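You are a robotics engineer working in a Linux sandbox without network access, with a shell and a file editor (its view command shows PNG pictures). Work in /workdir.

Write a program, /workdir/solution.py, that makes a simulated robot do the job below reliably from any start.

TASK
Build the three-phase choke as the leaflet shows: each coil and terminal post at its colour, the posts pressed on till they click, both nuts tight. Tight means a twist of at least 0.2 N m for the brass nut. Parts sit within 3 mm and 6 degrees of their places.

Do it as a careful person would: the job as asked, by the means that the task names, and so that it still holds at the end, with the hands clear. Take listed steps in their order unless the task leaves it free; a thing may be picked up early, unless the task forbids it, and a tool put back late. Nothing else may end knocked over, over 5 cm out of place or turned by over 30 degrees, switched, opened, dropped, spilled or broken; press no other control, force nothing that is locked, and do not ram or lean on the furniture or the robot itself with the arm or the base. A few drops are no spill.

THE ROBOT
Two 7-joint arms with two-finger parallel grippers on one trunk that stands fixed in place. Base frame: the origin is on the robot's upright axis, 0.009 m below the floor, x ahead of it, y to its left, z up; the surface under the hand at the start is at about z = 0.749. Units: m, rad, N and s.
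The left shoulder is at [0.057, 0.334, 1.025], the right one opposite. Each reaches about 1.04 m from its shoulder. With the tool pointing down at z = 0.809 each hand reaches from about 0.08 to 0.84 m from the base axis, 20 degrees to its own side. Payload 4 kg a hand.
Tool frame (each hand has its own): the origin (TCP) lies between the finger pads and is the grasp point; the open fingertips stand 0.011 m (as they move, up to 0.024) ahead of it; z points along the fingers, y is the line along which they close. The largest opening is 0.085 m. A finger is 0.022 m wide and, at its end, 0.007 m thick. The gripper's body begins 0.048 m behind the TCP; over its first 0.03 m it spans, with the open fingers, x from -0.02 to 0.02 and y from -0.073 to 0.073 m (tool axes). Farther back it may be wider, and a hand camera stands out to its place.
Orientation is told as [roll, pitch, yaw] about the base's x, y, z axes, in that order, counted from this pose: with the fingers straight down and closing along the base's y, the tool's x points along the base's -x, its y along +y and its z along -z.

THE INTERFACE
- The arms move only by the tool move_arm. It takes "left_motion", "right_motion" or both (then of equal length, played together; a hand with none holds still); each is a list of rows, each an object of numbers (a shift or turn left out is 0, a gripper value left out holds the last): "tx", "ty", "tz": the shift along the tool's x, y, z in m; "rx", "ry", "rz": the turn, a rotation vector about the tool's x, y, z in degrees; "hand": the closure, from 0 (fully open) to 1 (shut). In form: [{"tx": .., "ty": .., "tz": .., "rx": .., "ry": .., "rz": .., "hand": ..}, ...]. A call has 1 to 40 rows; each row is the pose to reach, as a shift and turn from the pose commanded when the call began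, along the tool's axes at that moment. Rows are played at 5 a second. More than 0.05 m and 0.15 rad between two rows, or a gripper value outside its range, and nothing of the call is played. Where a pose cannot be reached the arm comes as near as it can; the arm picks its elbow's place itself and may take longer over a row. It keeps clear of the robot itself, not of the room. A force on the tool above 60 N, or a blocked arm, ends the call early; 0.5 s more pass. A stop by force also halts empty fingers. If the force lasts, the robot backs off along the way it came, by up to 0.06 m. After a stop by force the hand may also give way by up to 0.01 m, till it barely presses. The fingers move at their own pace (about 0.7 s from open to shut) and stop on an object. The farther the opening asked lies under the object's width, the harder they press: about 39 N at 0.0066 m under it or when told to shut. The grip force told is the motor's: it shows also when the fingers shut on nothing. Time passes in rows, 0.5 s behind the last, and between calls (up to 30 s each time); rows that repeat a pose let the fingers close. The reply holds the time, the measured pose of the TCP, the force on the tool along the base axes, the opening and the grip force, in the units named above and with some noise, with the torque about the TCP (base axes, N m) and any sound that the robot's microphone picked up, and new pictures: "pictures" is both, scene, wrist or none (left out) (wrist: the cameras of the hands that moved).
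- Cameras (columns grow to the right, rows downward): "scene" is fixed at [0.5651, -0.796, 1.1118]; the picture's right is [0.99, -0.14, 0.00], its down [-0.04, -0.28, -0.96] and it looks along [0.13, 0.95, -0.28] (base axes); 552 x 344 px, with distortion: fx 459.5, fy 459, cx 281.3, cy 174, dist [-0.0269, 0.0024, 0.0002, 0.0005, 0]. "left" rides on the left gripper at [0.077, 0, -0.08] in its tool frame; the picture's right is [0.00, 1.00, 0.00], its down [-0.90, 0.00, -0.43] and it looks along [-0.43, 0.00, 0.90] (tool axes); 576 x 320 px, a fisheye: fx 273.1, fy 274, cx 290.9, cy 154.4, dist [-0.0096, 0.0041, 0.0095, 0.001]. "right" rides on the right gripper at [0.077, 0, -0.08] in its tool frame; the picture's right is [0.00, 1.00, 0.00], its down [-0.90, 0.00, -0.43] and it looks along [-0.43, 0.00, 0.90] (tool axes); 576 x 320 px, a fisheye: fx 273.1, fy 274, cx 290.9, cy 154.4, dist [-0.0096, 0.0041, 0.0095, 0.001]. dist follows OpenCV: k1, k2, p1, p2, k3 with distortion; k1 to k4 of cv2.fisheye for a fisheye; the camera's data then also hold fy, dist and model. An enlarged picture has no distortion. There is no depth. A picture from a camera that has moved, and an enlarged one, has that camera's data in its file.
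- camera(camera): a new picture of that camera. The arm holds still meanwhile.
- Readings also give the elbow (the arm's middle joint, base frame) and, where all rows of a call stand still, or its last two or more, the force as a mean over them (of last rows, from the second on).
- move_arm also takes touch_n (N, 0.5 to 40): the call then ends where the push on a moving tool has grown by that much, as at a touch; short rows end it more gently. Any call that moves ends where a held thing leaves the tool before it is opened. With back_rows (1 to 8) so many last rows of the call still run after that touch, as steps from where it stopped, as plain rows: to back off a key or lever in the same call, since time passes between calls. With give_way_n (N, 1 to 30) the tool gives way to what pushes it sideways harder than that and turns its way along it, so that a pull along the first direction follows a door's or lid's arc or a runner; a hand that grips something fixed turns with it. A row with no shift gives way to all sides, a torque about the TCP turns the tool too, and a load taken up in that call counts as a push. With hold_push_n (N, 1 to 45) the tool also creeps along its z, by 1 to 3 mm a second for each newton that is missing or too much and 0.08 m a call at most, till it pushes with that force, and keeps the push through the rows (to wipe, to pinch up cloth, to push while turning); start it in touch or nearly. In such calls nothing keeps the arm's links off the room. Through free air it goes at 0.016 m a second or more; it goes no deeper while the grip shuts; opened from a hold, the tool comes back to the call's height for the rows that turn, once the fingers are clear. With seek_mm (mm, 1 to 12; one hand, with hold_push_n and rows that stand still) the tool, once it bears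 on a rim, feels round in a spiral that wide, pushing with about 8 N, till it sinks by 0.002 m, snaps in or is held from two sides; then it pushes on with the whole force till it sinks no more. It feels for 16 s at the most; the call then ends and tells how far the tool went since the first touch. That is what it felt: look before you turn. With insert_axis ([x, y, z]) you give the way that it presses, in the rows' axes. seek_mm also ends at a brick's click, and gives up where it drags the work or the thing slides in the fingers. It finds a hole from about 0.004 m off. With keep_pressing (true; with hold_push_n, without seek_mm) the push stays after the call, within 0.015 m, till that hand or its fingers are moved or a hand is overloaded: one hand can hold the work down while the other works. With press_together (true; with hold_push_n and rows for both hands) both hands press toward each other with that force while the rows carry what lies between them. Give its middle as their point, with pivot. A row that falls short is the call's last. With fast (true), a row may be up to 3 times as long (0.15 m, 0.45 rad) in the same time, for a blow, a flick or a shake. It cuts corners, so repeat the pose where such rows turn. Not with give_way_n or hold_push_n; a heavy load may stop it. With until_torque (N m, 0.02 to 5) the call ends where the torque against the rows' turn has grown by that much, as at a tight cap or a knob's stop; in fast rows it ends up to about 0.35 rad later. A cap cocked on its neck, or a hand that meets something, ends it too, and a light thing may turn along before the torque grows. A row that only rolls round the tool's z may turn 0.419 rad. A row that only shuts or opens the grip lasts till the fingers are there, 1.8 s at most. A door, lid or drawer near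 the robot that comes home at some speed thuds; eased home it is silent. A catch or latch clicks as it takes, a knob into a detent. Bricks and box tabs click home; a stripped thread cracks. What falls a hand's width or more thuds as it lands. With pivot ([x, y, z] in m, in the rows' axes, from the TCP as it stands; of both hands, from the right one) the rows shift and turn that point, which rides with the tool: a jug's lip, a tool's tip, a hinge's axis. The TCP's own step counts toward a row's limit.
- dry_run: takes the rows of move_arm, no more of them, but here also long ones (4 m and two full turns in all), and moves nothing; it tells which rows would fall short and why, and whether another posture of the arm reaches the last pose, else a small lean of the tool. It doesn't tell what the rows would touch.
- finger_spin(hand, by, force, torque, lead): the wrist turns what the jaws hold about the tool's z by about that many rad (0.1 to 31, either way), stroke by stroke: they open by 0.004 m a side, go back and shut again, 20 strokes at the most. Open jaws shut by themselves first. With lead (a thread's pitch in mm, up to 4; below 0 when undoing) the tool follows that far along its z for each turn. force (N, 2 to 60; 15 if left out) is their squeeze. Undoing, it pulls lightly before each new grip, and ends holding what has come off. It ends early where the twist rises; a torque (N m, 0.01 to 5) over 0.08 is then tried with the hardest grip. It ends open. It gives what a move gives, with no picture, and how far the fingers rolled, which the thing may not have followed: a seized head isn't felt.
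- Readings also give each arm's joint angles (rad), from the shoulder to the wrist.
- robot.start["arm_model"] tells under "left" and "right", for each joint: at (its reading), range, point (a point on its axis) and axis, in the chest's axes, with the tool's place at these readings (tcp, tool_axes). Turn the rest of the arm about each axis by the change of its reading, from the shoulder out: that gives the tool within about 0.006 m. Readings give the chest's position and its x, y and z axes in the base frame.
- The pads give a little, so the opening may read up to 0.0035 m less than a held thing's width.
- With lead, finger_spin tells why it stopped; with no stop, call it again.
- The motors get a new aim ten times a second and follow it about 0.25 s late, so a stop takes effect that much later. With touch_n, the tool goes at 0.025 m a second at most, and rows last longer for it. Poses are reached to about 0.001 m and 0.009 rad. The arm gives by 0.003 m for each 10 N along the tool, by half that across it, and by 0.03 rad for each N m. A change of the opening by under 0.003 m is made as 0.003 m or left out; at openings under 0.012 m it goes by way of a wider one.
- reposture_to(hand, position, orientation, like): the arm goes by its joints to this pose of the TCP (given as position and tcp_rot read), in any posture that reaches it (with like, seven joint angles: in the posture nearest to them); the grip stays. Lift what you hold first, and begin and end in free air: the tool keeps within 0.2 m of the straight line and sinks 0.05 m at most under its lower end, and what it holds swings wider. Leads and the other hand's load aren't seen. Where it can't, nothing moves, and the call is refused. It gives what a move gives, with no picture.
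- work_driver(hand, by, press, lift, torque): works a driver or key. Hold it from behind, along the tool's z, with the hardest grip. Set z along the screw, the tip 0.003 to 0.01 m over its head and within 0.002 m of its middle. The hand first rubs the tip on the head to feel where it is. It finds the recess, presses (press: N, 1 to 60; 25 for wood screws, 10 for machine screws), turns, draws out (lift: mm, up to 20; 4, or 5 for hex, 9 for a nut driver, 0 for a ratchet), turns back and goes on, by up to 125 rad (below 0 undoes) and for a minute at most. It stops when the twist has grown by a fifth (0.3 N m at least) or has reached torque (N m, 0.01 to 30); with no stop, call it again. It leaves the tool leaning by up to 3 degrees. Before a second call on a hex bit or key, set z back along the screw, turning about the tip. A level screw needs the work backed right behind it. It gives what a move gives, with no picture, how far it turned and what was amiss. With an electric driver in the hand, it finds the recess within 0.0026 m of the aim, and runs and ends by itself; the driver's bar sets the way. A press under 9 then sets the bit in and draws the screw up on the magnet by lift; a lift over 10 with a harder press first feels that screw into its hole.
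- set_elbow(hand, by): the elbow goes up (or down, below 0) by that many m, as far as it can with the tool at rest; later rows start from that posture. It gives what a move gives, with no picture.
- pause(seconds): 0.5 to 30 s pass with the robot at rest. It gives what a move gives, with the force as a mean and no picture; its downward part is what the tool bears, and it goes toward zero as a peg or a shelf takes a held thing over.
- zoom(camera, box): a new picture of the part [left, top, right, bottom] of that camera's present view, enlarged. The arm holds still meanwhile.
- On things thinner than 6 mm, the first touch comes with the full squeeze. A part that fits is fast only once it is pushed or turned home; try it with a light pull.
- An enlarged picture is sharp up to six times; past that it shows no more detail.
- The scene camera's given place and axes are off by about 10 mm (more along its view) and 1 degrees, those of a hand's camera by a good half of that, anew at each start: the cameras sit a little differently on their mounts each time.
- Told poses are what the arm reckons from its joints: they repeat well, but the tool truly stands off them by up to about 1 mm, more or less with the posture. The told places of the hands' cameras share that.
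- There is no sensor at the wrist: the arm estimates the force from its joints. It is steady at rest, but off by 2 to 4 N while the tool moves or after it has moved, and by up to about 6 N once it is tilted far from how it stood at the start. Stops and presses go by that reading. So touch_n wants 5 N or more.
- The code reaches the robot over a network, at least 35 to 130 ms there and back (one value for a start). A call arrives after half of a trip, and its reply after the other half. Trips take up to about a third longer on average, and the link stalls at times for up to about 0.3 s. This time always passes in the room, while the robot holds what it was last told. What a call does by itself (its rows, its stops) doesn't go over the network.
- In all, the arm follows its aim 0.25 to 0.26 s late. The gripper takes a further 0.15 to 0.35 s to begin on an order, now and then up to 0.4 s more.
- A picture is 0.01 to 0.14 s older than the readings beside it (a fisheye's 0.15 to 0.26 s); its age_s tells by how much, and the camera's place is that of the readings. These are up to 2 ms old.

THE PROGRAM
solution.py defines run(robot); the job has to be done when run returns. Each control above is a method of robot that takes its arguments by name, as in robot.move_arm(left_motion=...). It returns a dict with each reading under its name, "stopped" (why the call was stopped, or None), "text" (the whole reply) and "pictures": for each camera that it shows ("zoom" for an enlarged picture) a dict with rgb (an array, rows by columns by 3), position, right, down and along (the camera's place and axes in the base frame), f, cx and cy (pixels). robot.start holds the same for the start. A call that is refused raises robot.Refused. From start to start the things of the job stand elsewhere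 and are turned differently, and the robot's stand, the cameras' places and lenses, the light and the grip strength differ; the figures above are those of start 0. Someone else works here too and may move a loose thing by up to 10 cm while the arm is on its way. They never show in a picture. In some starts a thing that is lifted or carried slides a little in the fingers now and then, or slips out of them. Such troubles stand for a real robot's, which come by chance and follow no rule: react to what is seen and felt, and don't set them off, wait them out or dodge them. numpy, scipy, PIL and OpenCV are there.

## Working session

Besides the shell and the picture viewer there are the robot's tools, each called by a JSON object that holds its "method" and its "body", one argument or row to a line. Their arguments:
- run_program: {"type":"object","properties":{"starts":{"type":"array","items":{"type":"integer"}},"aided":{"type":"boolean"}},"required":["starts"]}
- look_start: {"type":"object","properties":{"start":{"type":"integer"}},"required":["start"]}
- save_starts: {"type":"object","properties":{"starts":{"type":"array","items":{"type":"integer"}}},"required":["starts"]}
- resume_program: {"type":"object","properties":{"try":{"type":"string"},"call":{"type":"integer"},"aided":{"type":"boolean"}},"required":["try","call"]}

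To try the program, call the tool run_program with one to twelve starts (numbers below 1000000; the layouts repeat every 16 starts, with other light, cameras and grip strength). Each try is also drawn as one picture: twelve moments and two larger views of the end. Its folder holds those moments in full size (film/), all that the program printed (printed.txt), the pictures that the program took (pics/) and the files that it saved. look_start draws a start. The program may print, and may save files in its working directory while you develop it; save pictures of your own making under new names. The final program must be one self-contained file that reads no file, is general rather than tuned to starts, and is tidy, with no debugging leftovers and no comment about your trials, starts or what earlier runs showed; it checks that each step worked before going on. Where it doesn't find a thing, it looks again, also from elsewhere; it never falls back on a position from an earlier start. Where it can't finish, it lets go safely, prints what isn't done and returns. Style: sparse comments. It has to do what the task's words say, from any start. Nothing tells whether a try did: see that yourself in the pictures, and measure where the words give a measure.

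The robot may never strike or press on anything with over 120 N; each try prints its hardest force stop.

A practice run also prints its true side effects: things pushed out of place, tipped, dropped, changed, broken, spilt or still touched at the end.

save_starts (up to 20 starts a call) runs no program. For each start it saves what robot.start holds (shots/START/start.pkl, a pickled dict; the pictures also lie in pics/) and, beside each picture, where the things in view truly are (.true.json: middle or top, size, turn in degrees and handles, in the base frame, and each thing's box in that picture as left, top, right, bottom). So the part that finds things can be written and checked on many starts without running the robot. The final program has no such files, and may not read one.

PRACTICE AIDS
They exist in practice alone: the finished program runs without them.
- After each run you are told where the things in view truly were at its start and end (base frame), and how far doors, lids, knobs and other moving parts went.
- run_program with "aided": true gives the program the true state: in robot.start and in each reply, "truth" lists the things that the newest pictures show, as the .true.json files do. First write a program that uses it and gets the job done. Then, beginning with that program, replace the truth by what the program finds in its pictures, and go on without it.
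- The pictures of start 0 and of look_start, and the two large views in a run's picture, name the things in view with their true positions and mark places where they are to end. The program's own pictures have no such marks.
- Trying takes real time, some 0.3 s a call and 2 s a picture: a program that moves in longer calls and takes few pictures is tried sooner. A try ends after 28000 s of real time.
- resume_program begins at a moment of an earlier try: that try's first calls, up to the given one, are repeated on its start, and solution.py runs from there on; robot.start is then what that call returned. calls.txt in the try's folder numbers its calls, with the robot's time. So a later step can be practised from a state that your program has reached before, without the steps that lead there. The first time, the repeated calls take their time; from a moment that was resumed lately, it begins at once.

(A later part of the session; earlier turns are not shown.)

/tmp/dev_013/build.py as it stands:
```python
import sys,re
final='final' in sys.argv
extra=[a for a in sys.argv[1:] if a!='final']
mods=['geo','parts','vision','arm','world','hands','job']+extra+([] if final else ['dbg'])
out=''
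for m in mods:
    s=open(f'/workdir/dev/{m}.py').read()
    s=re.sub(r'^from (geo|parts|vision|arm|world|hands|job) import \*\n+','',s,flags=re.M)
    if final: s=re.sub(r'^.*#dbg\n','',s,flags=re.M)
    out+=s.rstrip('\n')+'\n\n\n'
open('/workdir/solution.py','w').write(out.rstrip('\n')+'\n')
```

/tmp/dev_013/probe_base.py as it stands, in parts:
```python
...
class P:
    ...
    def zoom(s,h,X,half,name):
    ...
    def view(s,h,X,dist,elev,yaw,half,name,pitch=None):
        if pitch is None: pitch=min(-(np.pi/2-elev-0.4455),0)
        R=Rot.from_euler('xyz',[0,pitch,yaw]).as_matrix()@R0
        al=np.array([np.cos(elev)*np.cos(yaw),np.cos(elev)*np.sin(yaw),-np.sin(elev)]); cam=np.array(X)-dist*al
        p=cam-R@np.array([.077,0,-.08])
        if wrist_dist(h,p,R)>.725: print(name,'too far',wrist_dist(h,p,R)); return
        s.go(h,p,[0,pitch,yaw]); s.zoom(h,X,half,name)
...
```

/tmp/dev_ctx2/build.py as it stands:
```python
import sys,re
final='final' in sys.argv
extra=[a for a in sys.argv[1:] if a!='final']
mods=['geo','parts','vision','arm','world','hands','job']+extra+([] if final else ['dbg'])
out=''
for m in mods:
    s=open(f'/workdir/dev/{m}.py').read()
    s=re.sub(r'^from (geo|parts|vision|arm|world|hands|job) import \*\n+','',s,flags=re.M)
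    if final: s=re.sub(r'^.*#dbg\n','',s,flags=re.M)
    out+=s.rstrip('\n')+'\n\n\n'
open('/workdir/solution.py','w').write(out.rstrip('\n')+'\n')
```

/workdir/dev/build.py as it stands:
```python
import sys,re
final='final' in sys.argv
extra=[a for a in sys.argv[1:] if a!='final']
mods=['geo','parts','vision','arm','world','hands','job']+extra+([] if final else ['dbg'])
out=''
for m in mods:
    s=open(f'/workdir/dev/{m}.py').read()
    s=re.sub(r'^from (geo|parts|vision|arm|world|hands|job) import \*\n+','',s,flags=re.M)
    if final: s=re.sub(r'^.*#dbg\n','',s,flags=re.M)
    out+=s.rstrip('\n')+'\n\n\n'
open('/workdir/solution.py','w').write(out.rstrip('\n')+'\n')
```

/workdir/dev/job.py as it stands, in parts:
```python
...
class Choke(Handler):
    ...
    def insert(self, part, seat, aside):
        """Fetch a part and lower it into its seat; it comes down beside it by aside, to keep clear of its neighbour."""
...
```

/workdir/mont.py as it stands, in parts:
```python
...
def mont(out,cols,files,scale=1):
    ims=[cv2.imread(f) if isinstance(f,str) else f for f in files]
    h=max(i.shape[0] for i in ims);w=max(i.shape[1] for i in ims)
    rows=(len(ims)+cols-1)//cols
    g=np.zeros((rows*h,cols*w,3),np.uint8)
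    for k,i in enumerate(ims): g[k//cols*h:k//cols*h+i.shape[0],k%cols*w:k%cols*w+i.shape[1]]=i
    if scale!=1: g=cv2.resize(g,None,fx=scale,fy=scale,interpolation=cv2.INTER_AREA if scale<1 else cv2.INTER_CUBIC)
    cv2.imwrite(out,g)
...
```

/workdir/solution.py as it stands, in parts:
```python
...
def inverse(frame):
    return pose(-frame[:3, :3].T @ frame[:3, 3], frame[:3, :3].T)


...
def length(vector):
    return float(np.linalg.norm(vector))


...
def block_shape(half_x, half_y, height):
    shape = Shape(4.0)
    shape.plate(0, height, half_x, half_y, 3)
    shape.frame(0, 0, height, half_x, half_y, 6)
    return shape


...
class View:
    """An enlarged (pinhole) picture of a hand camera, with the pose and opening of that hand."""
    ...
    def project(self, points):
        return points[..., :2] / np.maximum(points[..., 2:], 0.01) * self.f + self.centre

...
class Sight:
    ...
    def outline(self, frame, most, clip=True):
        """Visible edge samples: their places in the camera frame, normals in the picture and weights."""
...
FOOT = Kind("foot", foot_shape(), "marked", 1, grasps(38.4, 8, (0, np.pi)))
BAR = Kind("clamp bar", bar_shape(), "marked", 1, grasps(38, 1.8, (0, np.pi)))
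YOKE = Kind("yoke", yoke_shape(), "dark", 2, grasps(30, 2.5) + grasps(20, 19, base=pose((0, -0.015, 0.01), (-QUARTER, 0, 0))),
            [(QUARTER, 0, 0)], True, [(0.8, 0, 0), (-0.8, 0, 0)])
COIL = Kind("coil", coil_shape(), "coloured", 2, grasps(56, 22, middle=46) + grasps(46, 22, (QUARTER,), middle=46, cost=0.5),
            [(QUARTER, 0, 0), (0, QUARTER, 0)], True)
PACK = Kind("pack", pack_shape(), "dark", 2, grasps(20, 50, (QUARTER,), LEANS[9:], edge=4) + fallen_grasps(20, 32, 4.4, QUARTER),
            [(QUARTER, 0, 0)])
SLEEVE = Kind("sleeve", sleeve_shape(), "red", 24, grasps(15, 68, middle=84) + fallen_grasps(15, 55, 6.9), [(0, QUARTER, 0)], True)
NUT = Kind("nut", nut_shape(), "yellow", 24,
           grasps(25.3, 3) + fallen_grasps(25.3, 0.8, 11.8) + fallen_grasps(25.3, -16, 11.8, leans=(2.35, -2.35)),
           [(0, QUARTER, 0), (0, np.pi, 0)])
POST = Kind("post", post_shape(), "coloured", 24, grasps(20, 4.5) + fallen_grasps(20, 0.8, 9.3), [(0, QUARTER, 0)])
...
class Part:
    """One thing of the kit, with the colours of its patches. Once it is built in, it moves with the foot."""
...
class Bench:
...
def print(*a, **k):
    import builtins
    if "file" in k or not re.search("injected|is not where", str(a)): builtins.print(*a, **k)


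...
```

```bash
cd /workdir && python3 dev/build.py && for s in 20 2 5 6; do echo "== $s"; grep -E "FAULT|search|plan |MISHAP|set down|rake|move " runs/015_start$s/log.txt | grep -v injected | cut -c1-170 | head -48; done
```

```text
== 20
[29 53s] move clamp bar [217.4  86.8  -0.2] [   0    0 -250]
[29 53s] plan clamp bar direct left 0.52 (h1.54 l0.00) (h1.29 l0.00)
[41 111s] FAULT clamp bar [447.3 140.8 814. ] [   0    0 1374]
[49 125s]   search clamp bar
[66 163s]   search clamp bar clamp bar 0.45 [842.7 -41.9 748.6] [   1    1 1496];
[84 215s]   search clamp bar
[84 215s] FAULT unmended set up the foot the clamp bar is nowhere to be seen
[85 226s] plan sleeve direct left 0.4 (h-0.00 l0.30) (h-0.13 l0.30)
[94 247s] FAULT sleeve [752.9  43.3 779.8] [1 0 0]
[106 262s]   set down [-1.1  1.9 14.9] [12 33  8] [-2.   0.3 -0.9]
[108 267s] plan sleeve direct left 0.3 (h0.00 l0.30) (h-0.13 l0.30)
[110 269s] MISHAP the sleeve is not where it was None
[116 279s]   search sleeve sleeve 0.83 [742.6  33.8 749.1] [0 0 0]; sleeve 0.75 [739.8  87.4 749.1] [-1  0  0];
[116 279s] plan sleeve direct left 0.87 (h2.09 l0.30) (h0.92 l0.30)
[140 322s] plan sleeve direct left 0.4 (h-0.26 l0.40) (h-0.39 l0.40)
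[142 327s] MISHAP the sleeve is not where it was None
[148 337s]   search sleeve sleeve 0.73 [741.3  90.9 749.4] [2 1 0];
[148 337s] plan sleeve direct left 0.51 (h0.78 l0.40) (h-0.39 l0.40)
[150 344s] plan sleeve direct left 0.41 (h-0.00 l0.40) (h-0.39 l0.40)
[160 359s] FAULT sleeve [738.2  86.5 779.3] [2 3 0]
[170 371s]   set down [ 4.4 -1.4 19.7] [-2 -2  6] [-3.1  1.4  2.9]
[172 375s] plan sleeve direct left 0.4 (h-0.00 l0.40) (h-0.39 l0.40)
[174 377s] plan sleeve direct left 0.4 (h-0.00 l0.40) (h-0.39 l0.40)
[176 379s] plan sleeve direct left 0.4 (h0.00 l0.40) (h-0.39 l0.40)
[201 419s] plan pack direct left 0.06 (h-0.12 l0.00) (h-0.13 l0.00)
[209 434s] FAULT pack [666.3 194.7 774.9] [   -4     4 -1694]
[220 450s]   set down [ 0.6 -0.3 14.6] [-8  2 -2] [-2.3  1.3 -2.5]
[222 454s] plan pack direct left 0.0 (h-0.12 l0.00) (h-0.13 l0.00)
[224 456s] MISHAP the pack is not where it was None
[230 465s]   search pack pack 0.45 [562.3  37.6 754.7] [1266 1120 1119];
[247 506s]   search pack
[265 562s]   search pack pack 0.43 [ 852.6 -141.8  749.6] [  4   0 -52];
[265 562s] FAULT unmended fit the pack the pack is nowhere to be seen
[266 579s] plan pack direct left 0.27 (h-0.12 l0.10) (h-0.13 l0.10)
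[287 620s] plan pack direct left 0.87 (h-0.12 l0.20) (h-0.12 l0.20)
[324 690s] MISHAP the packs do not line up None
[337 708s] MISHAP the packs do not line up None
[347 724s] MISHAP the packs do not line up None
[359 753s] MISHAP the packs do not line up None
[372 772s] MISHAP the packs do not line up None
[383 789s] MISHAP the packs do not line up None
[393 804s] MISHAP the packs do not line up None
[403 820s] MISHAP the packs do not line up None
[403 820s] FAULT unmended close up the packs could not close up the packs
[404 827s] plan red coil direct right 0.52 (h-1.00 l0.00) (h-1.69 l0.00)
[413 848s] FAULT red coil [609.1   9.1 839.6] [   -2     4 -1695]
[419 857s] MISHAP the red coil has shifted in the hand [469.7 -51.7 772.5] [    0     5 -1695]
[423 862s] MISHAP the red coil has shifted in the hand [410.1 -50.8 771.2] [    6     7 -1696]
== 2
[29 55s] plan sleeve direct left 0.58 (h-0.26 l0.41) (h0.79 l0.40)
[38 112s] FAULT sleeve [633.1  48.6 831.6] [ -7  52 264]
[46 125s]   search sleeve sleeve 0.79 [731.2  95.6 748.6] [-2190    65  2192]; sleeve 0.61 [703.4 -23.1 746.3] [0 0 0];
[46 125s] FAULT unmended fit the sleeve the sleeve is out of reach
[47 161s] plan sleeve direct right 0.47 (h0.26 l0.30) (h-0.78 l0.30)
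[68 205s] plan pack direct left 0.11 (h-0.01 l0.00) (h0.01 l0.00)
[80 236s] FAULT pack [613.8  25.2 879.2] [   -1     4 -1564]
[88 246s]   search pack pack 0.61 [732.3  63.1 745.9] [1260 1129 1128]; pack 0.43 [727.6  12.9 745.3] [1258 1133 1132];
[105 290s]   search pack pack 0.57 [732.7  62.4 745.7] [1255 1139 1138]; pack 0.44 [734.4 109.1 745.7] [1228 1181 1181];
[123 347s]   search pack pack 0.57 [733.3  63.6 745.5] [1257 1138 1137]; pack 0.44 [732.8 110.7 746.6] [1240 1159 1157];
[123 347s] FAULT unmended fit the pack the pack is nowhere to be seen
[124 365s] plan pack direct left 0.51 (h-0.01 l0.40) (h0.01 l0.40)
[133 386s] FAULT pack [702.3 170.8 835.4] [   -3     4 -1584]
[141 397s]   search pack pack 0.54 [731.4  58.1 745.7] [1227 1182 1181]; pack 0.53 [705.  170.1 747.6] [   6    7 1580]; pack 0.52 [733.6 108.7 745.8] [1225 1185 1184];
[158 441s]   search pack pack 0.57 [705.4 170.3 747.4] [   3    4 1574]; pack 0.53 [731.6  61.7 745.6] [1255 1139 1138];
[176 500s]   search pack pack 0.52 [702.4 171.4 747.6] [   7    6 1586]; pack 0.50 [732.4  62.8 745.6] [1259 1130 1128];
[176 500s] FAULT unmended fit the pack the pack is nowhere to be seen
[177 517s] FAULT unmended fit the pack the pack is out of reach
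[189 542s] MISHAP the packs do not line up None
[199 560s] MISHAP the packs do not line up None
[209 578s] MISHAP the packs do not line up None
[224 612s] MISHAP the packs do not line up None
[234 629s] MISHAP the packs do not line up None
[244 647s] MISHAP the packs do not line up None
[254 665s] MISHAP the packs do not line up None
[264 682s] MISHAP the packs do not line up None
[264 682s] FAULT unmended line up the packs could not line up the packs
[265 690s] FAULT unmended close up the packs the core is out of reach
[266 692s] FAULT unmended fit the red coil the red coil is out of reach
[267 716s] FAULT unmended fit the yellow coil the yellow coil is out of reach
[268 735s] FAULT unmended fit the blue coil the blue coil is out of reach
[269 754s] FAULT unmended fit the yoke the yoke is out of reach
[270 759s] FAULT unmended fit the clamp bar the clamp bar is out of reach
[271 770s] FAULT unmended fit the nut the nut is out of reach
[272 790s] plan nut direct right 0.01 (h0.52 l0.00) (h0.27 l0.00)
[311 989s] plan red post direct right 2.1 (h-0.79 l0.30) (h0.01 l0.30)
[347 1049s] MISHAP the red post is not where it was None
[350 1051s] plan red post direct right 0.92 (h0.00 l0.30) (h0.00 l0.30)
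[352 1055s] MISHAP the red post is not where it was None
[358 1064s]   search red post yellow post 0.52 [687.5 126.1 750.8] [ 1248  1184 -1248]; yellow post 0.44 [716.3 131.7 750.9] [ 1153  1244 -1153];
[376 1113s]   search red post
[394 1168s]   search red post yellow post 0.48 [690.9 127.2 750.9] [ 1215  1204 -1217];
[394 1168s] FAULT unmended fit the red post the red post is nowhere to be seen
[395 1183s] move red post [-159.9    0.7 -113.4] [-1 -1  0]
[399 1223s]   search red post yellow post 0.52 [686.9 107.9 750.8] [-1201  1213  1202]; yellow post 0.47 [716.1 111.8 750.9] [-1229  1196  1229];
[417 1270s]   search red post yellow post 0.46 [ 838.5 -149.1  740.8] [0 0 0]; blue post 0.45 [791.2  16.6 750.9] [ 1242  1187 -1242]; blue post 0.45 [899.7 -85.5 750.8] 
[435 1325s]   search red post
[435 1325s] FAULT unmended fit the yellow post the red post is nowhere to be seen
== 5
[29 54s] move clamp bar [-6.2 39.5 -0. ] [   0    0 -250]
[29 54s] plan clamp bar direct left 0.57 (h1.41 l0.00) (h1.16 l0.00)
[41 111s] FAULT clamp bar [479.9 -53.2 754.8] [  -2   -2 1161]
[49 124s]   search clamp bar clamp bar 0.92 [479.6 -53.4 734.1] [   0    0 1184]; clamp bar 0.61 [493.2 -20.1 734.1] [   0    0 1183];
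[49 124s] plan sleeve direct left 0.47 (h-0.26 l0.40) (h0.73 l0.40)
[57 145s] FAULT sleeve [666.5  24.8 874.2] [  1  31 536]
[65 157s]   search sleeve sleeve 0.87 [725.9 -83.7 740.2] [-1  4  0]; sleeve 0.83 [725.8  11.5 742.4] [ 1533   960 -1534];
[65 157s] plan sleeve direct left 1.07 (h-0.26 l0.40) (h0.73 l0.40)
[86 196s] plan sleeve direct right 0.4 (h0.00 l0.30) (h-0.06 l0.30)
[89 212s] MISHAP the sleeve is not where it was None
[95 222s]   search sleeve sleeve 0.84 [682.1 -75.7 742.3] [-870 1390  870];
[95 222s] FAULT unmended fit the sleeve the sleeve is out of reach
[96 254s] plan pack direct left 0.45 (h-0.30 l0.30) (h-0.32 l0.30)
[120 299s] plan pack direct left 1.01 (h-0.30 l0.40) (h-0.32 l0.40)
[140 337s] plan pack direct left 1.16 (h-0.30 l0.40) (h-0.32 l0.40)
[180 414s] plan red coil direct right 0.62 (h-1.71 l0.00) (h-1.89 l0.00)
[200 458s] plan yellow coil direct right 0.47 (h-1.24 l0.00) (h-1.89 l0.00)
[207 472s] FAULT yellow coil [ 470.6 -195.8  754. ] [    5    -2 -1244]
[216 484s]   set down [ 0.2  0.  10. ] [-1  5  0] [-1.9 -0.6 -1.7]
[218 488s] plan yellow coil direct right 0.47 (h-1.24 l0.00) (h-1.89 l0.00)
[237 521s] plan blue coil direct right 0.4 (h-1.12 l0.00) (h-1.89 l0.00)
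[257 556s] plan yoke direct right 0.45 (h-1.50 l0.00) (h-1.89 l0.00)
[275 591s] plan clamp bar direct right 1.33 (h-1.96 l0.00) (h-1.89 l0.00)
[293 625s] plan nut direct left 0.12 (h0.00 l0.00) (h-0.06 l0.00)
[296 638s] MISHAP the nut is not where it was None
[302 649s]   search nut nut 0.91 [649.6 229.3 733.9] [-1  1  0];
[302 649s] plan nut direct left 0.02 (h0.26 l0.00) (h-0.06 l0.00)
[344 871s] plan nut relay1 [ 480.6 -139.7  734.5] [   0    0 -578] left 0.0 (h0.00 l0.00) (h-0.58 l0.00)
[359 897s]   set down [ 0.2 -0.4 -0.1] [ 1  2 -1] [2.1 1.  0.9]
[361 900s] plan nut direct right 0.1 (h0.21 l0.00) (h-0.05 l0.00)
[400 1116s] plan red post direct right 0.14 (h0.52 l0.00) (h-1.10 l0.00)
[425 1157s] plan yellow post direct right 0.2 (h0.52 l0.00) (h-1.37 l0.00)
[433 1174s] FAULT yellow post [570.3 111.2 772.8] [ -6   1 302]
[441 1187s]   search yellow post yellow post 0.85 [572.3 111.6 734.2] [0 0 0];
[441 1187s] plan yellow post direct right 0.19 (h0.52 l0.00) (h-1.37 l0.00)
[465 1229s] plan blue post direct right 0.17 (h0.52 l0.00) (h-1.36 l0.00)
[473 1246s] FAULT blue post [427.9  53.9 784.1] [  1  -2 305]
[481 1259s]   search blue post blue post 0.84 [427.3  54.1 734.7] [0 0 0];
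[481 1259s] plan blue post direct right 0.17 (h0.52 l0.00) (h-1.36 l0.00)
== 6
[30 64s] plan sleeve direct left 0.45 (h0.00 l0.30) (h0.76 l0.30)
[41 122s] FAULT sleeve [709.6 157.5 785.1] [  1  13 102]
[46 130s] MISHAP the left arm stopped: stopped in row 10 (left hand): the held thing left the tool; the commanded pose is now the measured one [636.2 151.  881.3] [  1  1
[52 138s]   search sleeve sleeve 0.74 [721.5 103.8 748.1] [1 1 0]; sleeve 0.71 [669.3 162.  749.6] [-1271  1168  1271];
[52 138s] plan sleeve direct left 0.95 (h-0.00 l0.30) (h0.76 l0.30)
[73 179s] plan sleeve direct left 0.33 (h0.00 l0.30) (h0.24 l0.30)
[75 182s] MISHAP the sleeve is not where it was None
[81 192s]   search sleeve sleeve 0.66 [657.3 261.7 751. ] [ 1155  1242 -1156]; sleeve 0.46 [829.5 115.7 750.2] [-1073  1291  1073];
[81 192s] FAULT unmended fit the sleeve the sleeve is out of reach
[82 229s] plan pack direct left 0.04 (h-0.04 l0.00) (h-0.02 l0.00)
[106 272s] plan pack direct left 0.73 (h-0.04 l0.10) (h-0.02 l0.10)
[114 289s] FAULT pack [662.  210.1 825.1] [   -6     0 -1607]
[122 300s]   search pack
[139 343s]   search pack pack 0.61 [812.2 258.8 742.6] [-1  0 51]; pack 0.50 [621.5  66.7 748.5] [   0    0 1441];
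[157 400s]   search pack
[157 400s] FAULT unmended fit the pack the pack is nowhere to be seen
[158 416s] plan pack direct left 0.79 (h3.10 l0.00) (h-0.02 l0.00)
[168 442s] FAULT pack [674.8 174.8 921. ] [  2   1 -28]
[176 456s]   search pack pack 0.43 [622.2  86.8 748.6] [  -2   -2 1567];
[193 498s]   search pack
[211 556s]   search pack
[211 556s] FAULT unmended fit the pack the pack is nowhere to be seen
[228 610s] MISHAP the packs do not line up None
[239 628s] MISHAP the packs do not line up None
[249 644s] MISHAP the packs do not line up None
[261 676s] MISHAP the packs do not line up None
[274 696s] MISHAP the packs do not line up None
[287 716s] MISHAP the packs do not line up None
[300 735s] MISHAP the packs do not line up None
[313 755s] MISHAP the packs do not line up None
[313 755s] FAULT unmended close up the packs could not close up the packs
[314 762s] plan red coil direct left 1.19 (h1.56 l0.10) (h1.56 l0.10)
[328 792s] MISHAP the foot has moved [561.5 135.2 835.4] [  -3    3 1553]
[335 804s]   set down [ 0.1  0.2 -0.4] [ 2 -1 -2] [ 0.3  2.1 -1.1]
[341 816s]   search foot
[358 858s]   search foot
[376 914s]   search foot
[376 914s] FAULT unmended fit the red coil the foot is nowhere to be seen
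[381 940s]   search foot
[399 989s]   search foot
[417 1044s]   search foot
[417 1044s] FAULT unmended fit the yellow coil the foot is nowhere to be seen
[422 1070s]   search foot
[440 1119s]   search foot
[458 1174s]   search foot
[458 1174s] FAULT unmended fit the blue coil the foot is nowhere to be seen
[463 1200s]   search foot
[481 1248s]   search foot
```

```bash
cd /workdir && cat dev/off.py dev/fuzz.py dev/dry.py && ls runs/015_start2 | grep -v jpg | head -30
```

```text
import sys,json,pickle,glob
sys.path[:0]=['/workdir/dev','/workdir']
from arm import *
from mont import mont
def picture(fn):
    d=json.load(open(fn[:-4]+'.json')); d['rgb']=cv2.imread(fn)[...,::-1].copy(); return d
def draw_boxes(img,view,shape,frame,col=(0,255,0)):
    T=inverse(view.camera)@frame
    for lo,hi in shape.boxes:
        c=np.array([[(lo,hi)[i][0],(lo,hi)[j][1],(lo,hi)[k][2]] for i in(0,1) for j in(0,1) for k in(0,1)])
        p=view.project(place(T,c))
        for a in range(8):
            for b in(1,2,4):
                if not a&b: cv2.line(img,tuple(map(int,p[a])),tuple(map(int,p[a|b])),col,1)
    for x,lo,hi,r in shape.drums:
        a=np.linspace(0,6.283,40)
        for z in(lo,hi):
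            cv2.polylines(img,[view.project(place(T,np.c_[x+r*np.cos(a),r*np.sin(a),0*a+z])).astype(np.int32)],True,col,1)
def draw_outline(img,sight,frame,col=(0,255,0)):
    seen,ac,w=sight.outline(frame,2000)
    for p in sight.view.project(seen): img[int(round(p[1])),int(round(p[0]))]=col
def bgr(view): return np.clip(view.image[...,::-1],0,255).astype(np.uint8).copy()
def survey_views(start):
    d=f'/workdir/runs/008_start{start}'
    info=pickle.load(open(d+'/views.pkl','rb')); files=sorted(glob.glob(d+'/pics/*zoom.png'))
    files=files[3:7]+files[10:14]
    return [View(picture(f),*v) for (k,v),f in zip(info.items(),files)]
def truth(start):
    out={}
    for f in glob.glob(f'/workdir/shots/{start}/pics/*true.json'):
        for t in json.load(open(f))['things']: out[(t['name'],tuple(t['centre']))]=t
    return list(out.values())
KEY={'foot':'foot','bar':'clamp','pack':'lamination','yoke':'yoke','coil':'coil','sleeve':'sleeve','nut':'nut','post':'post'}
def fits(run,match):
    """(call, name, view, frame in base) of logged fits."""
    d=f'/workdir/runs/{run}'; idx={}
    for j in glob.glob(d+'/pics/*zoom.json'):
        p=json.load(open(j)); idx.setdefault((p['f'],p['cx'],p['cy']),[]).append((j[:-5]+'.png',p['position']))
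    out=[]
    with open(d+'/fits.pkl','rb') as f:
        while True:
            try: c,name,ff,cen,tool,cam,w,fr=pickle.load(f)
            except EOFError: break
            if not match(c,name): continue
            k=min(idx,key=lambda k:abs(k[0]-ff)+abs(k[1]-cen[0])+abs(k[2]-cen[1]))
            if abs(k[0]-ff)+abs(k[1]-cen[0])+abs(k[2]-cen[1])>.3: continue
            fn=min(idx[k],key=lambda a:abs(int(a[0].split('/')[-1][:-9])-c*1.13))[0]
            out.append((c,name,View(picture(fn),tool,inverse(tool)@cam,w),fr))
    return out
def fit_dims(make,p0,data,free,rounds=(1.5,1,.7,.5),sig=.5):
    """data: (view,frame,prior,spread). Alternating matches + joint least squares."""
    from scipy.optimize import least_squares
    p=dict(p0); frames=[d[1] for d in data]
    for win in rounds:
        sh=make(**p); M=[]
        for (v,_,pr,sp),fr in zip(data,frames):
            s=Sight(v,sh); seen,pix,ac,w=s.edges_near(fr,win*MM); T=inverse(s.to_camera@fr)
            P=sh.edge_points(T[:3,3]); q=place(T,seen); i=np.linalg.norm(q[:,None]-P[None],axis=2).argmin(1); M.append((i,pix,ac,w))
        def unpack(x):
            return {**p,**dict(zip(free,x[:len(free)]))},[pose(f[:3,3]+d[:3]*MM,pose(turn=d[3:]*MM)[:3,:3]@f[:3,:3]) for f,d in zip(frames,x[len(free):].reshape(-1,6))]
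        cache={}
        def res(x):
            pp,fs=unpack(x); key=tuple(x[:len(free)])
            if key not in cache: cache[key]=make(**pp)
            s2=cache[key]; r=[np.array([(pp[k]-p0[k])/sig*.3 for k in free])]
            for (v,_,pr,sp),fr,(i,pix,ac,w) in zip(data,fs,M):
                T=inverse(v.camera)@fr; e=((v.project(place(T,s2.edge_points(inverse(T)[:3,3])[i]))-pix)*ac).sum(1)
                r.append(np.sqrt(w)*np.sign(e)*np.sqrt(np.log1p(e*e/.5)))
                r.append(np.r_[(fr-pr)[:3,3],turn_of(fr@inverse(pr))]/sp)
            return np.concatenate(r)
        sol=least_squares(res,np.r_[[p[k] for k in free],np.zeros(6*len(data))],diff_step=None,max_nfev=8)
        p,frames=unpack(sol.x); print(win,{k:round(float(p[k]),2) for k in free},round(sol.cost))
    return p,frames
def run_views(run):
    """Survey views of a whole-job run (calibration redone)."""
    d=f'/workdir/runs/{run}'; files=sorted(glob.glob(d+'/pics/*zoom.png'),key=lambda f:int(f.split('/')[-1].split('_')[0]))[:14]; out=[]
    for fs,z in((files[:3]+files[6:10],-.0793),(files[3:6]+files[10:],-.0806)):
        tm=pose((.0762,0,z),Rotation.from_matrix(np.c_[(0,1,0),(-.9,0,-.432),(-.432,0,.9)]).as_matrix())
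        try:
            s=pickle.load(open(f'/workdir/shots/{run.split("start")[1]}/start.pkl','rb')); a=Arm(type('R',(),{'start':s}),'left' if z>-.08 else 'right'); tm=a.told_mount
        except FileNotFoundError: pass
        P=[picture(f) for f in fs]; T=[Arm.told_camera(p)@inverse(tm) for p in P]
        sc,m=fit_mount([View(p,t,tm,w) for p,t,w in zip(P,T,(.0852,.0852,.03))])
        out+=[View(p,t,m,.0852) for p,t in zip(P[3:],T[3:])]
    return out
"""python3 dev/fuzz.py seed0 n : dry runs in which one part lies fallen at a random free place when its turn comes."""
import sys; sys.path.insert(0,'/workdir/dev')
from dry import *
import dry
def search(s,p):
    k=p.kind; up=p.frame[2,2]>0; c=p.centre(); s.bench.put(p,shifted(flat(0,0,0,yaw_of(p.frame)),(*c[:2],s.bench.table)))
Dry.search=search
only=sys.argv[3] if len(sys.argv)>3 and sys.argv[3]!='-v' else ''
for seed in range(int(sys.argv[1]),int(sys.argv[1])+int(sys.argv[2])):
    rng=np.random.default_rng(seed); st=int(rng.integers(1,16)); m=Mock(st); c=Dry(m); m.c=c; c.st=st; c.survey(); b=c.bench
    b.foot.frame=c.choose_site(); b.reserved=[(block_shape(113, 68, ROD_Z), b.foot.frame)]
    steps=[s for s in c.leaflet() if s[1]==c.build_in]; k=rng.choice([i for i,s in enumerate(steps) if s[2].kind.falls and only in s[2].kind.name])
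    for s in steps[:k]:
        a=(list(s[3:])+[0,0,0])[:3]; s[2].frame=b.foot.frame@flat(a[0]*MM,a[1]*MM,FITTINGS[s[2].kind].seat*MM,a[2]); s[2].built=True
    p=steps[k][2]; rel=b.relief(.002,p); j=rng.integers(len(p.kind.falls))
    while 1:
        u=rng.uniform(0,.7); xy=(1-u)*p.frame[:2,3]+u*b.foot.frame[:2,3]+rng.normal(0,.05,2)
        f=shifted(flat(0,0,0,rng.uniform(0,6.28))@p.kind.falls[j],(*xy,b.table))
        if rel.rise(b.footprint(p.kind,f))<0: break
    p.frame=f; LOG.clear(); t=time.time()
    try: steps[k][1](*steps[k][2:])
    except Trouble as e: LOG.append('TROUBLE '+str(e))
    print(seed,st,p.kind.name,j,np.round(xy,2),f'ax{np.degrees(np.arctan2(f[1,2],f[0,2])):.0f} {time.time()-t:.0f}s:',' | '.join(l for k,l in enumerate(LOG) if not(k and l==LOG[k-1] and 'UNR' in l))[:160 if not V else 9999],flush=True)
"""Kinematic dry run of the whole job from the true places (no vision): python3 dev/dry.py starts..."""
import sys,pickle,time,importlib.util
sys.path.insert(0,'/workdir/dev')
from off import truth,KEY
spec=importlib.util.spec_from_file_location('S','/workdir/solution.py'); S=importlib.util.module_from_spec(spec); spec.loader.exec_module(S)
globals().update({k:v for k,v in vars(S).items() if not k.startswith('__')})
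class Mock:
    class Refused(Exception): pass
    def __init__(s,st):
        s.start=pickle.load(open(f'/workdir/shots/{st}/start.pkl','rb')); s.r={k:v for k,v in s.start.items()}; s.r['stopped']=None; s.r['text']=''
        s.P={h:pose(s.r[h+'_position'],Rotation.from_euler('xyz',s.r[h+'_tcp_rot']).as_matrix()@DOWNWARD) for h in('left','right')}; s.rows=0; s.bad=0
    def move_arm(s,**kw):
        h='left' if 'left_motion' in kw else 'right'; rows=kw[h+'_motion']; last=np.eye(4); c=s.c
        arm=c.arms[h=='right']
        for r in rows:
            T=pose([r['tx'],r['ty'],r['tz']],np.radians([r['rx'],r['ry'],r['rz']])); d=inverse(last)@T; last=T
            assert length(d[:3,3])<=.05 and length(turn_of(d))<=.15
            if arm.strain(s.P[h]@T)==np.inf and arm.strain(shifted(s.P[h]@T,(-.0002,0,0)))==np.inf: s.bad+=1; LOG.append('UNREACH '+str(c.load))
        s.rows+=len(rows); s.P[h]=s.P[h]@last
        s.r[h+'_position']=s.P[h][:3,3]; s.r[h+'_tcp_rot']=Rotation.from_matrix(s.P[h][:3,:3]@DOWNWARD).as_euler('xyz')
        if 'hand' in rows[-1]:
            w=np.interp(rows[-1]['hand'],(0,.24,.5,.8,1),(.085,.065,.0428,.0171,0))
            s.r[h+'_grip_width']=w+.012*(sys._getframe(3).f_code.co_name in('grip','squeeze_core') and w<s.r[h+'_grip_width'])
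        return s.r
    def finger_spin(s,hand,by,**k):
        s.r[hand+'_grip_width']=.038
        return {**s.r,'fingers rolled':min(by,13),'stopped':'twist' if getattr(s,'tight',0) else None}
    def reposture_to(s,hand,position,orientation,like):
        s.P[hand]=pose(position,Rotation.from_euler('xyz',orientation).as_matrix()@DOWNWARD); s.r[hand+'_position']=position; s.r[hand+'_tcp_rot']=orientation; return s.r
class Dry(Choke):
    def survey(s):
        b=s.bench; T=truth(s.st); b.table=T[0]['foot_top_z'][0]
        for a in s.arms: a.go(s.rest_pose(a))
        for kind in(FOOT,BAR,COIL,SLEEVE,PACK,YOKE,POST,NUT):
            for t in T:
                if KEY[kind.name.split()[-1]] in t['name'] and abs(t['centre'][1])<.5:
                    if kind is FOOT: b.table=t['foot_top_z'][0]
                    b.parts.append(Part(kind,flat(*t['centre'][:2],t['foot_top_z'][0],np.radians(t['yaw'])*(not kind.round)),list(CHROMAS.values()) if kind.looks=='marked' else [CHROMAS.get(t['name'].split()[0],0)],1))
        f,g=(p.frame[:2,3] for p in b.of(SLEEVE)); b.holders[SLEEVE]=block_shape(45,18,23.7),flat(*(f+g)/2,b.table,np.arctan2(*(g-f)[::-1]))
        b.holders[PACK]=block_shape(70,62.4,20),flat(*np.mean([p.frame[:2,3] for p in b.of(PACK)],0),b.table,yaw_of(b.of(PACK)[0].frame))
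        q=np.array([p.frame[:2,3] for p in b.parts]); b.spread=cv2.convexHull(np.float32([*q,*(q*(0,1)+(q[:,0].min()-.01,0))]))
    def locate(s,p,*a): s.bench.solids(); return p.frame
    def locate_load(s): pass
    def sits(s,p,seat,h): return True
    def screw(s,n,gap):
        s.robot.tight=gap<0; f=n.frame; super().screw(n,gap)
        if gap<0: n.frame=f
    def lower(s,g,rise,aside):
        t=g@inverse(s.held); s.travel(shifted(t,UP*rise)); s.arm.sink(t[2,3]+(.0077 if s.load.kind is NUT else 0)); return True
    def sight_of(s,*a): return None
S.best_fit=lambda s,f,*a:(1,f[0]); S.show=lambda *a:0
Arm.press=lambda s,m:s.heard.append('snap')
LOG=[]
def nt(*a):
    if a[0] in('plan',): LOG.append(f"{str(a[1])[:1]+str(a[1]).split()[-1][:4]}{'' if a[2]=='direct' else ' RELAY'} {a[3][0].upper()}{a[4]}")
    elif a[0] in('rake','move','MISHAP') or V: LOG.append(' '.join(map(str,a))+'\n'*V)
S.note=nt; V='-v' in sys.argv
if __name__=='__main__':
  for st in [int(a) for a in sys.argv[1:] if a!='-v']:
    LOG.clear(); m=Mock(st); c=Dry(m); m.c=c; c.st=st; t=time.time()
    try:
        c.survey()
        for name,step,*given in c.leaflet(): step(*given)
    except Trouble as e: LOG.append('TROUBLE '+str(e))
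    print(st,f'{time.time()-t:.0f}s rows {m.rows}:',' | '.join(l for k,l in enumerate(LOG) if not(k and l==LOG[k-1] and 'UNR' in l)))
calls.txt
film
film.png
fits.pkl
log.txt
pics
printed.txt
search0046.pkl
search0088.pkl
search0141.pkl
search0358.pkl
search0399.pkl
search0452.pkl
search0516.pkl
solution.py
```

```bash
cd /workdir && cat > dev/srch.py <<'E'
"""Offline replay of logged narrow searches."""
import sys,glob,pickle,json,time,importlib.util,cv2,numpy as np
sys.path[:0]=['/workdir/dev','/workdir']
from mont import mont
spec=importlib.util.spec_from_file_location('S','/workdir/solution.py'); S=importlib.util.module_from_spec(spec); spec.loader.exec_module(S)
globals().update({k:v for k,v in vars(S).items() if not k.startswith('__')})
S.note=lambda *a:None
KINDS={k.name:k for k in(FOOT,BAR,YOKE,COIL,PACK,SLEEVE,NUT,POST)}
def picture(fn):
    d=json.load(open(fn[:-4]+'.json')); d['rgb']=cv2.imread(fn)[...,::-1].copy(); return d
_idx={}
def load(fn):
    d=fn.rsplit('/',1)[0]; st=pickle.load(open(fn,'rb')); c=int(fn[-8:-4])
    if d not in _idx: _idx[d]=[(json.load(open(j)),j[:-5]+'.png') for j in glob.glob(d+'/pics/*zoom.json')]
    b=Bench(); b.table,b.spread=st['table'],st['spread']
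    for n,f,ch,col,built in st['parts']:
        p=Part(KINDS[n],f,ch,1); p.colours,p.built=col,built; b.parts.append(p)
    b.holders={KINDS[n]:(block_shape(45,18,23.7) if n=='sleeve' else block_shape(70,62.4,20),f) for n,f in st['holders'].items()}
    views=[]
    for ff,cen,tool,cam,w in st['views']:
        cand=[(abs(int(f.split('/')[-1][:-9])-c*1.1),f) for p,f in _idx[d] if abs(p['f']-ff)+abs(p['cx']-cen[0])+abs(p['cy']-cen[1])<.3 and length(cam[:3,3]-p['position'])<.02]
        views.append(View(picture(min(cand)[1]),tool,inverse(tool)@cam,w))
    return b,b.parts[st['index']],views
def bgr(view): return np.clip(view.image[...,::-1],0,255).astype(np.uint8).copy()
def draw(img,sight,frame,col=(0,255,0)):
    for p in sight.view.project(sight.outline(frame,2000)[0]): cv2.circle(img,(int(round(p[0])),int(round(p[1]))),1,col,-1)
ALL=sorted(glob.glob('/workdir/runs/*/search*.pkl'))
if __name__=='__main__':
    for k,fn in enumerate(ALL):
        st=pickle.load(open(fn,'rb')); p=st['parts'][st['index']]
        print(k,fn[14:-4].replace('/search',':'),p[0],np.round(p[1][:3,3],2),end=' | ')
E
python3 dev/srch.py; cat mont.py
```

```text
0 015_start11:0118 pack [0.7  0.25 0.77] | 1 015_start11:0197 coil [ 0.47 -0.22  0.78] | 2 015_start11:0357 nut [0.55 0.14 0.8 ] | 3 015_start11:0523 post [0.58 0.09 0.87] | 4 015_start11:0593 post [0.62 0.14 0.73] | 5 015_start11:0609 post [0.69 0.16 0.75] | 6 015_start11:0654 post [0.56 0.14 0.8 ] | 7 015_start12:0049 sleeve [0.61 0.1  0.88] | 8 015_start12:0105 sleeve [0.7  0.01 0.81] | 9 015_start12:0147 pack [0.65 0.18 0.93] | 10 015_start12:0165 pack [0.69 0.2  0.82] | 11 015_start12:0209 pack [0.62 0.14 0.99] | 12 015_start12:0499 yoke [ 0.65 -0.1   0.89] | 13 015_start12:0524 yoke [ 0.43 -0.01  0.76] | 14 015_start12:0684 clamp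 bar [0.5  0.01 0.77] | 15 015_start12:0896 foot [0.62 0.03 0.75] | 16 015_start12:0926 foot [0.62 0.03 0.75] | 17 015_start12:0966 foot [0.62 0.03 0.75] | 18 015_start15:0091 sleeve [ 0.63 -0.12  0.88] | 19 015_start15:0228 pack [ 0.65 -0.    0.89] | 20 015_start15:0401 coil [ 0.58 -0.14  0.89] | 21 015_start15:0462 yoke [ 0.74 -0.16  0.77] | 22 015_start15:0612 post [0.54 0.07 0.81] | 23 015_start2:0046 sleeve [0.63 0.05 0.83] | 24 015_start2:0088 pack [0.61 0.03 0.88] | 25 015_start2:0141 pack [0.7  0.17 0.84] | 26 015_start2:0358 post [0.58 0.02 0.85] | 27 015_start2:0399 post [0.58 0.02 0.85] | 28 015_start2:0452 post [0.45 0.17 0.8 ] | 29 015_start2:0516 post [ 0.59 -0.05  0.85] | 30 015_start20:0049 clamp bar [0.45 0.14 0.81] | 31 015_start20:0116 sleeve [0.71 0.08 0.75] | 32 015_start20:0148 sleeve [ 0.74 -0.01  0.75] | 33 015_start20:0230 pack [0.51 0.05 0.75] | 34 015_start20:0451 coil [ 0.41 -0.05  0.75] | 35 015_start20:1717 yoke [ 0.68 -0.14  0.82] | 36 015_start20:1745 yoke [ 0.6  -0.    0.83] | 37 015_start20:1775 yoke [ 0.6  -0.    0.83] | 38 015_start20:1780 clamp bar [0.45 0.14 0.81] | 39 015_start20:1834 nut [0.61 0.17 0.83] | 40 015_start20:1853 nut [0.59 0.16 0.77] | 41 015_start20:1900 clamp bar [0.45 0.14 0.81] | 42 015_start20:1946 post [0.51 0.15 0.75] | 43 015_start20:1961 post [0.58 0.12 0.77] | 44 015_start20:1982 clamp bar [0.45 0.14 0.81] | 45 015_start20:2023 clamp bar [0.45 0.14 0.81] | 46 015_start5:0049 clamp bar [ 0.48 -0.05  0.75] | 47 015_start5:0065 sleeve [0.67 0.02 0.87] | 48 015_start5:0095 sleeve [ 0.73 -0.08  0.74] | 49 015_start5:0302 nut [0.6  0.2  0.73] | 50 015_start5:0441 post [0.57 0.11 0.77] | 51 015_start5:0481 post [0.43 0.05 0.78] | 52 015_start6:0052 sleeve [0.64 0.15 0.88] | 53 015_start6:0081 sleeve [0.72 0.1  0.75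] | 54 015_start6:0122 pack [0.66 0.21 0.83] | 55 015_start6:0176 pack [0.67 0.17 0.92] | 56 015_start6:0341 foot [0.61 0.07 0.74] | 57 015_start6:0381 foot [0.61 0.07 0.74] | 58 015_start6:0422 foot [0.61 0.07 0.74] | 59 015_start6:0463 foot [0.61 0.07 0.74] | 60 015_start6:0504 foot [0.61 0.07 0.74] | 61 015_start6:0545 foot [0.61 0.07 0.74] | 62 015_start6:0586 foot [0.61 0.07 0.74] | 63 015_start6:0627 foot [0.61 0.07 0.74] | 64 015_start6:0668 foot [0.61 0.07 0.74] | 65 015_start6:0709 foot [0.61 0.07 0.74] | 66 015_start7:0109 pack [ 0.62 -0.    0.83] | 67 015_start7:0170 foot [ 0.61 -0.    0.74] | 68 015_start7:0210 foot [ 0.61 -0.    0.74] | 69 015_start7:0251 foot [ 0.61 -0.    0.74] | 70 015_start7:0292 foot [ 0.61 -0.    0.74] | 71 015_start7:0333 foot [ 0.61 -0.    0.74] | 72 015_start7:0374 foot [ 0.61 -0.    0.74] | 73 015_start7:0415 foot [ 0.61 -0.    0.74] | 74 015_start7:0456 foot [ 0.61 -0.    0.74] | 75 015_start7:0497 foot [ 0.61 -0.    0.74] | 76 015_start7:0538 foot [ 0.61 -0.    0.74] | 77 015_start7:0579 foot [ 0.61 -0.    0.74] | 78 015_start7:0620 foot [ 0.61 -0.    0.74] | 79 015_start7:0661 foot [ 0.61 -0.    0.74] | import sys,cv2,numpy as np
def mont(out,cols,files,scale=1):
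    ims=[cv2.imread(f) if isinstance(f,str) else f for f in files]
    h=max(i.shape[0] for i in ims);w=max(i.shape[1] for i in ims)
    rows=(len(ims)+cols-1)//cols
    g=np.zeros((rows*h,cols*w,3),np.uint8)
    for k,i in enumerate(ims): g[k//cols*h:k//cols*h+i.shape[0],k%cols*w:k%cols*w+i.shape[1]]=i
    if scale!=1: g=cv2.resize(g,None,fx=scale,fy=scale,interpolation=cv2.INTER_AREA if scale<1 else cv2.INTER_CUBIC)
    cv2.imwrite(out,g)
if __name__=='__main__':
    mont('/workdir/pics/m.png',int(sys.argv[1]),sys.argv[3:],float(sys.argv[2]))
```

```bash
cd /workdir && cat > /tmp/v.py <<'E'
import sys; sys.path.insert(0,'/workdir/dev')
from srch import *
ims=[]
for k in map(int,sys.argv[3:]):
    b,p,v=load(ALL[k]); im=bgr(v[0]); cv2.putText(im,f'{k} {p}',(8,40),0,1.3,(0,255,0),3); ims.append(im)
mont('/workdir/pics/m.png',int(sys.argv[1]),ims,float(sys.argv[2]))
E
python3 /tmp/v.py 4 0.65 0 9 10 11 19 24 25 33 54 55 66 30 7 23 48 53
```

```text
(no output)
```

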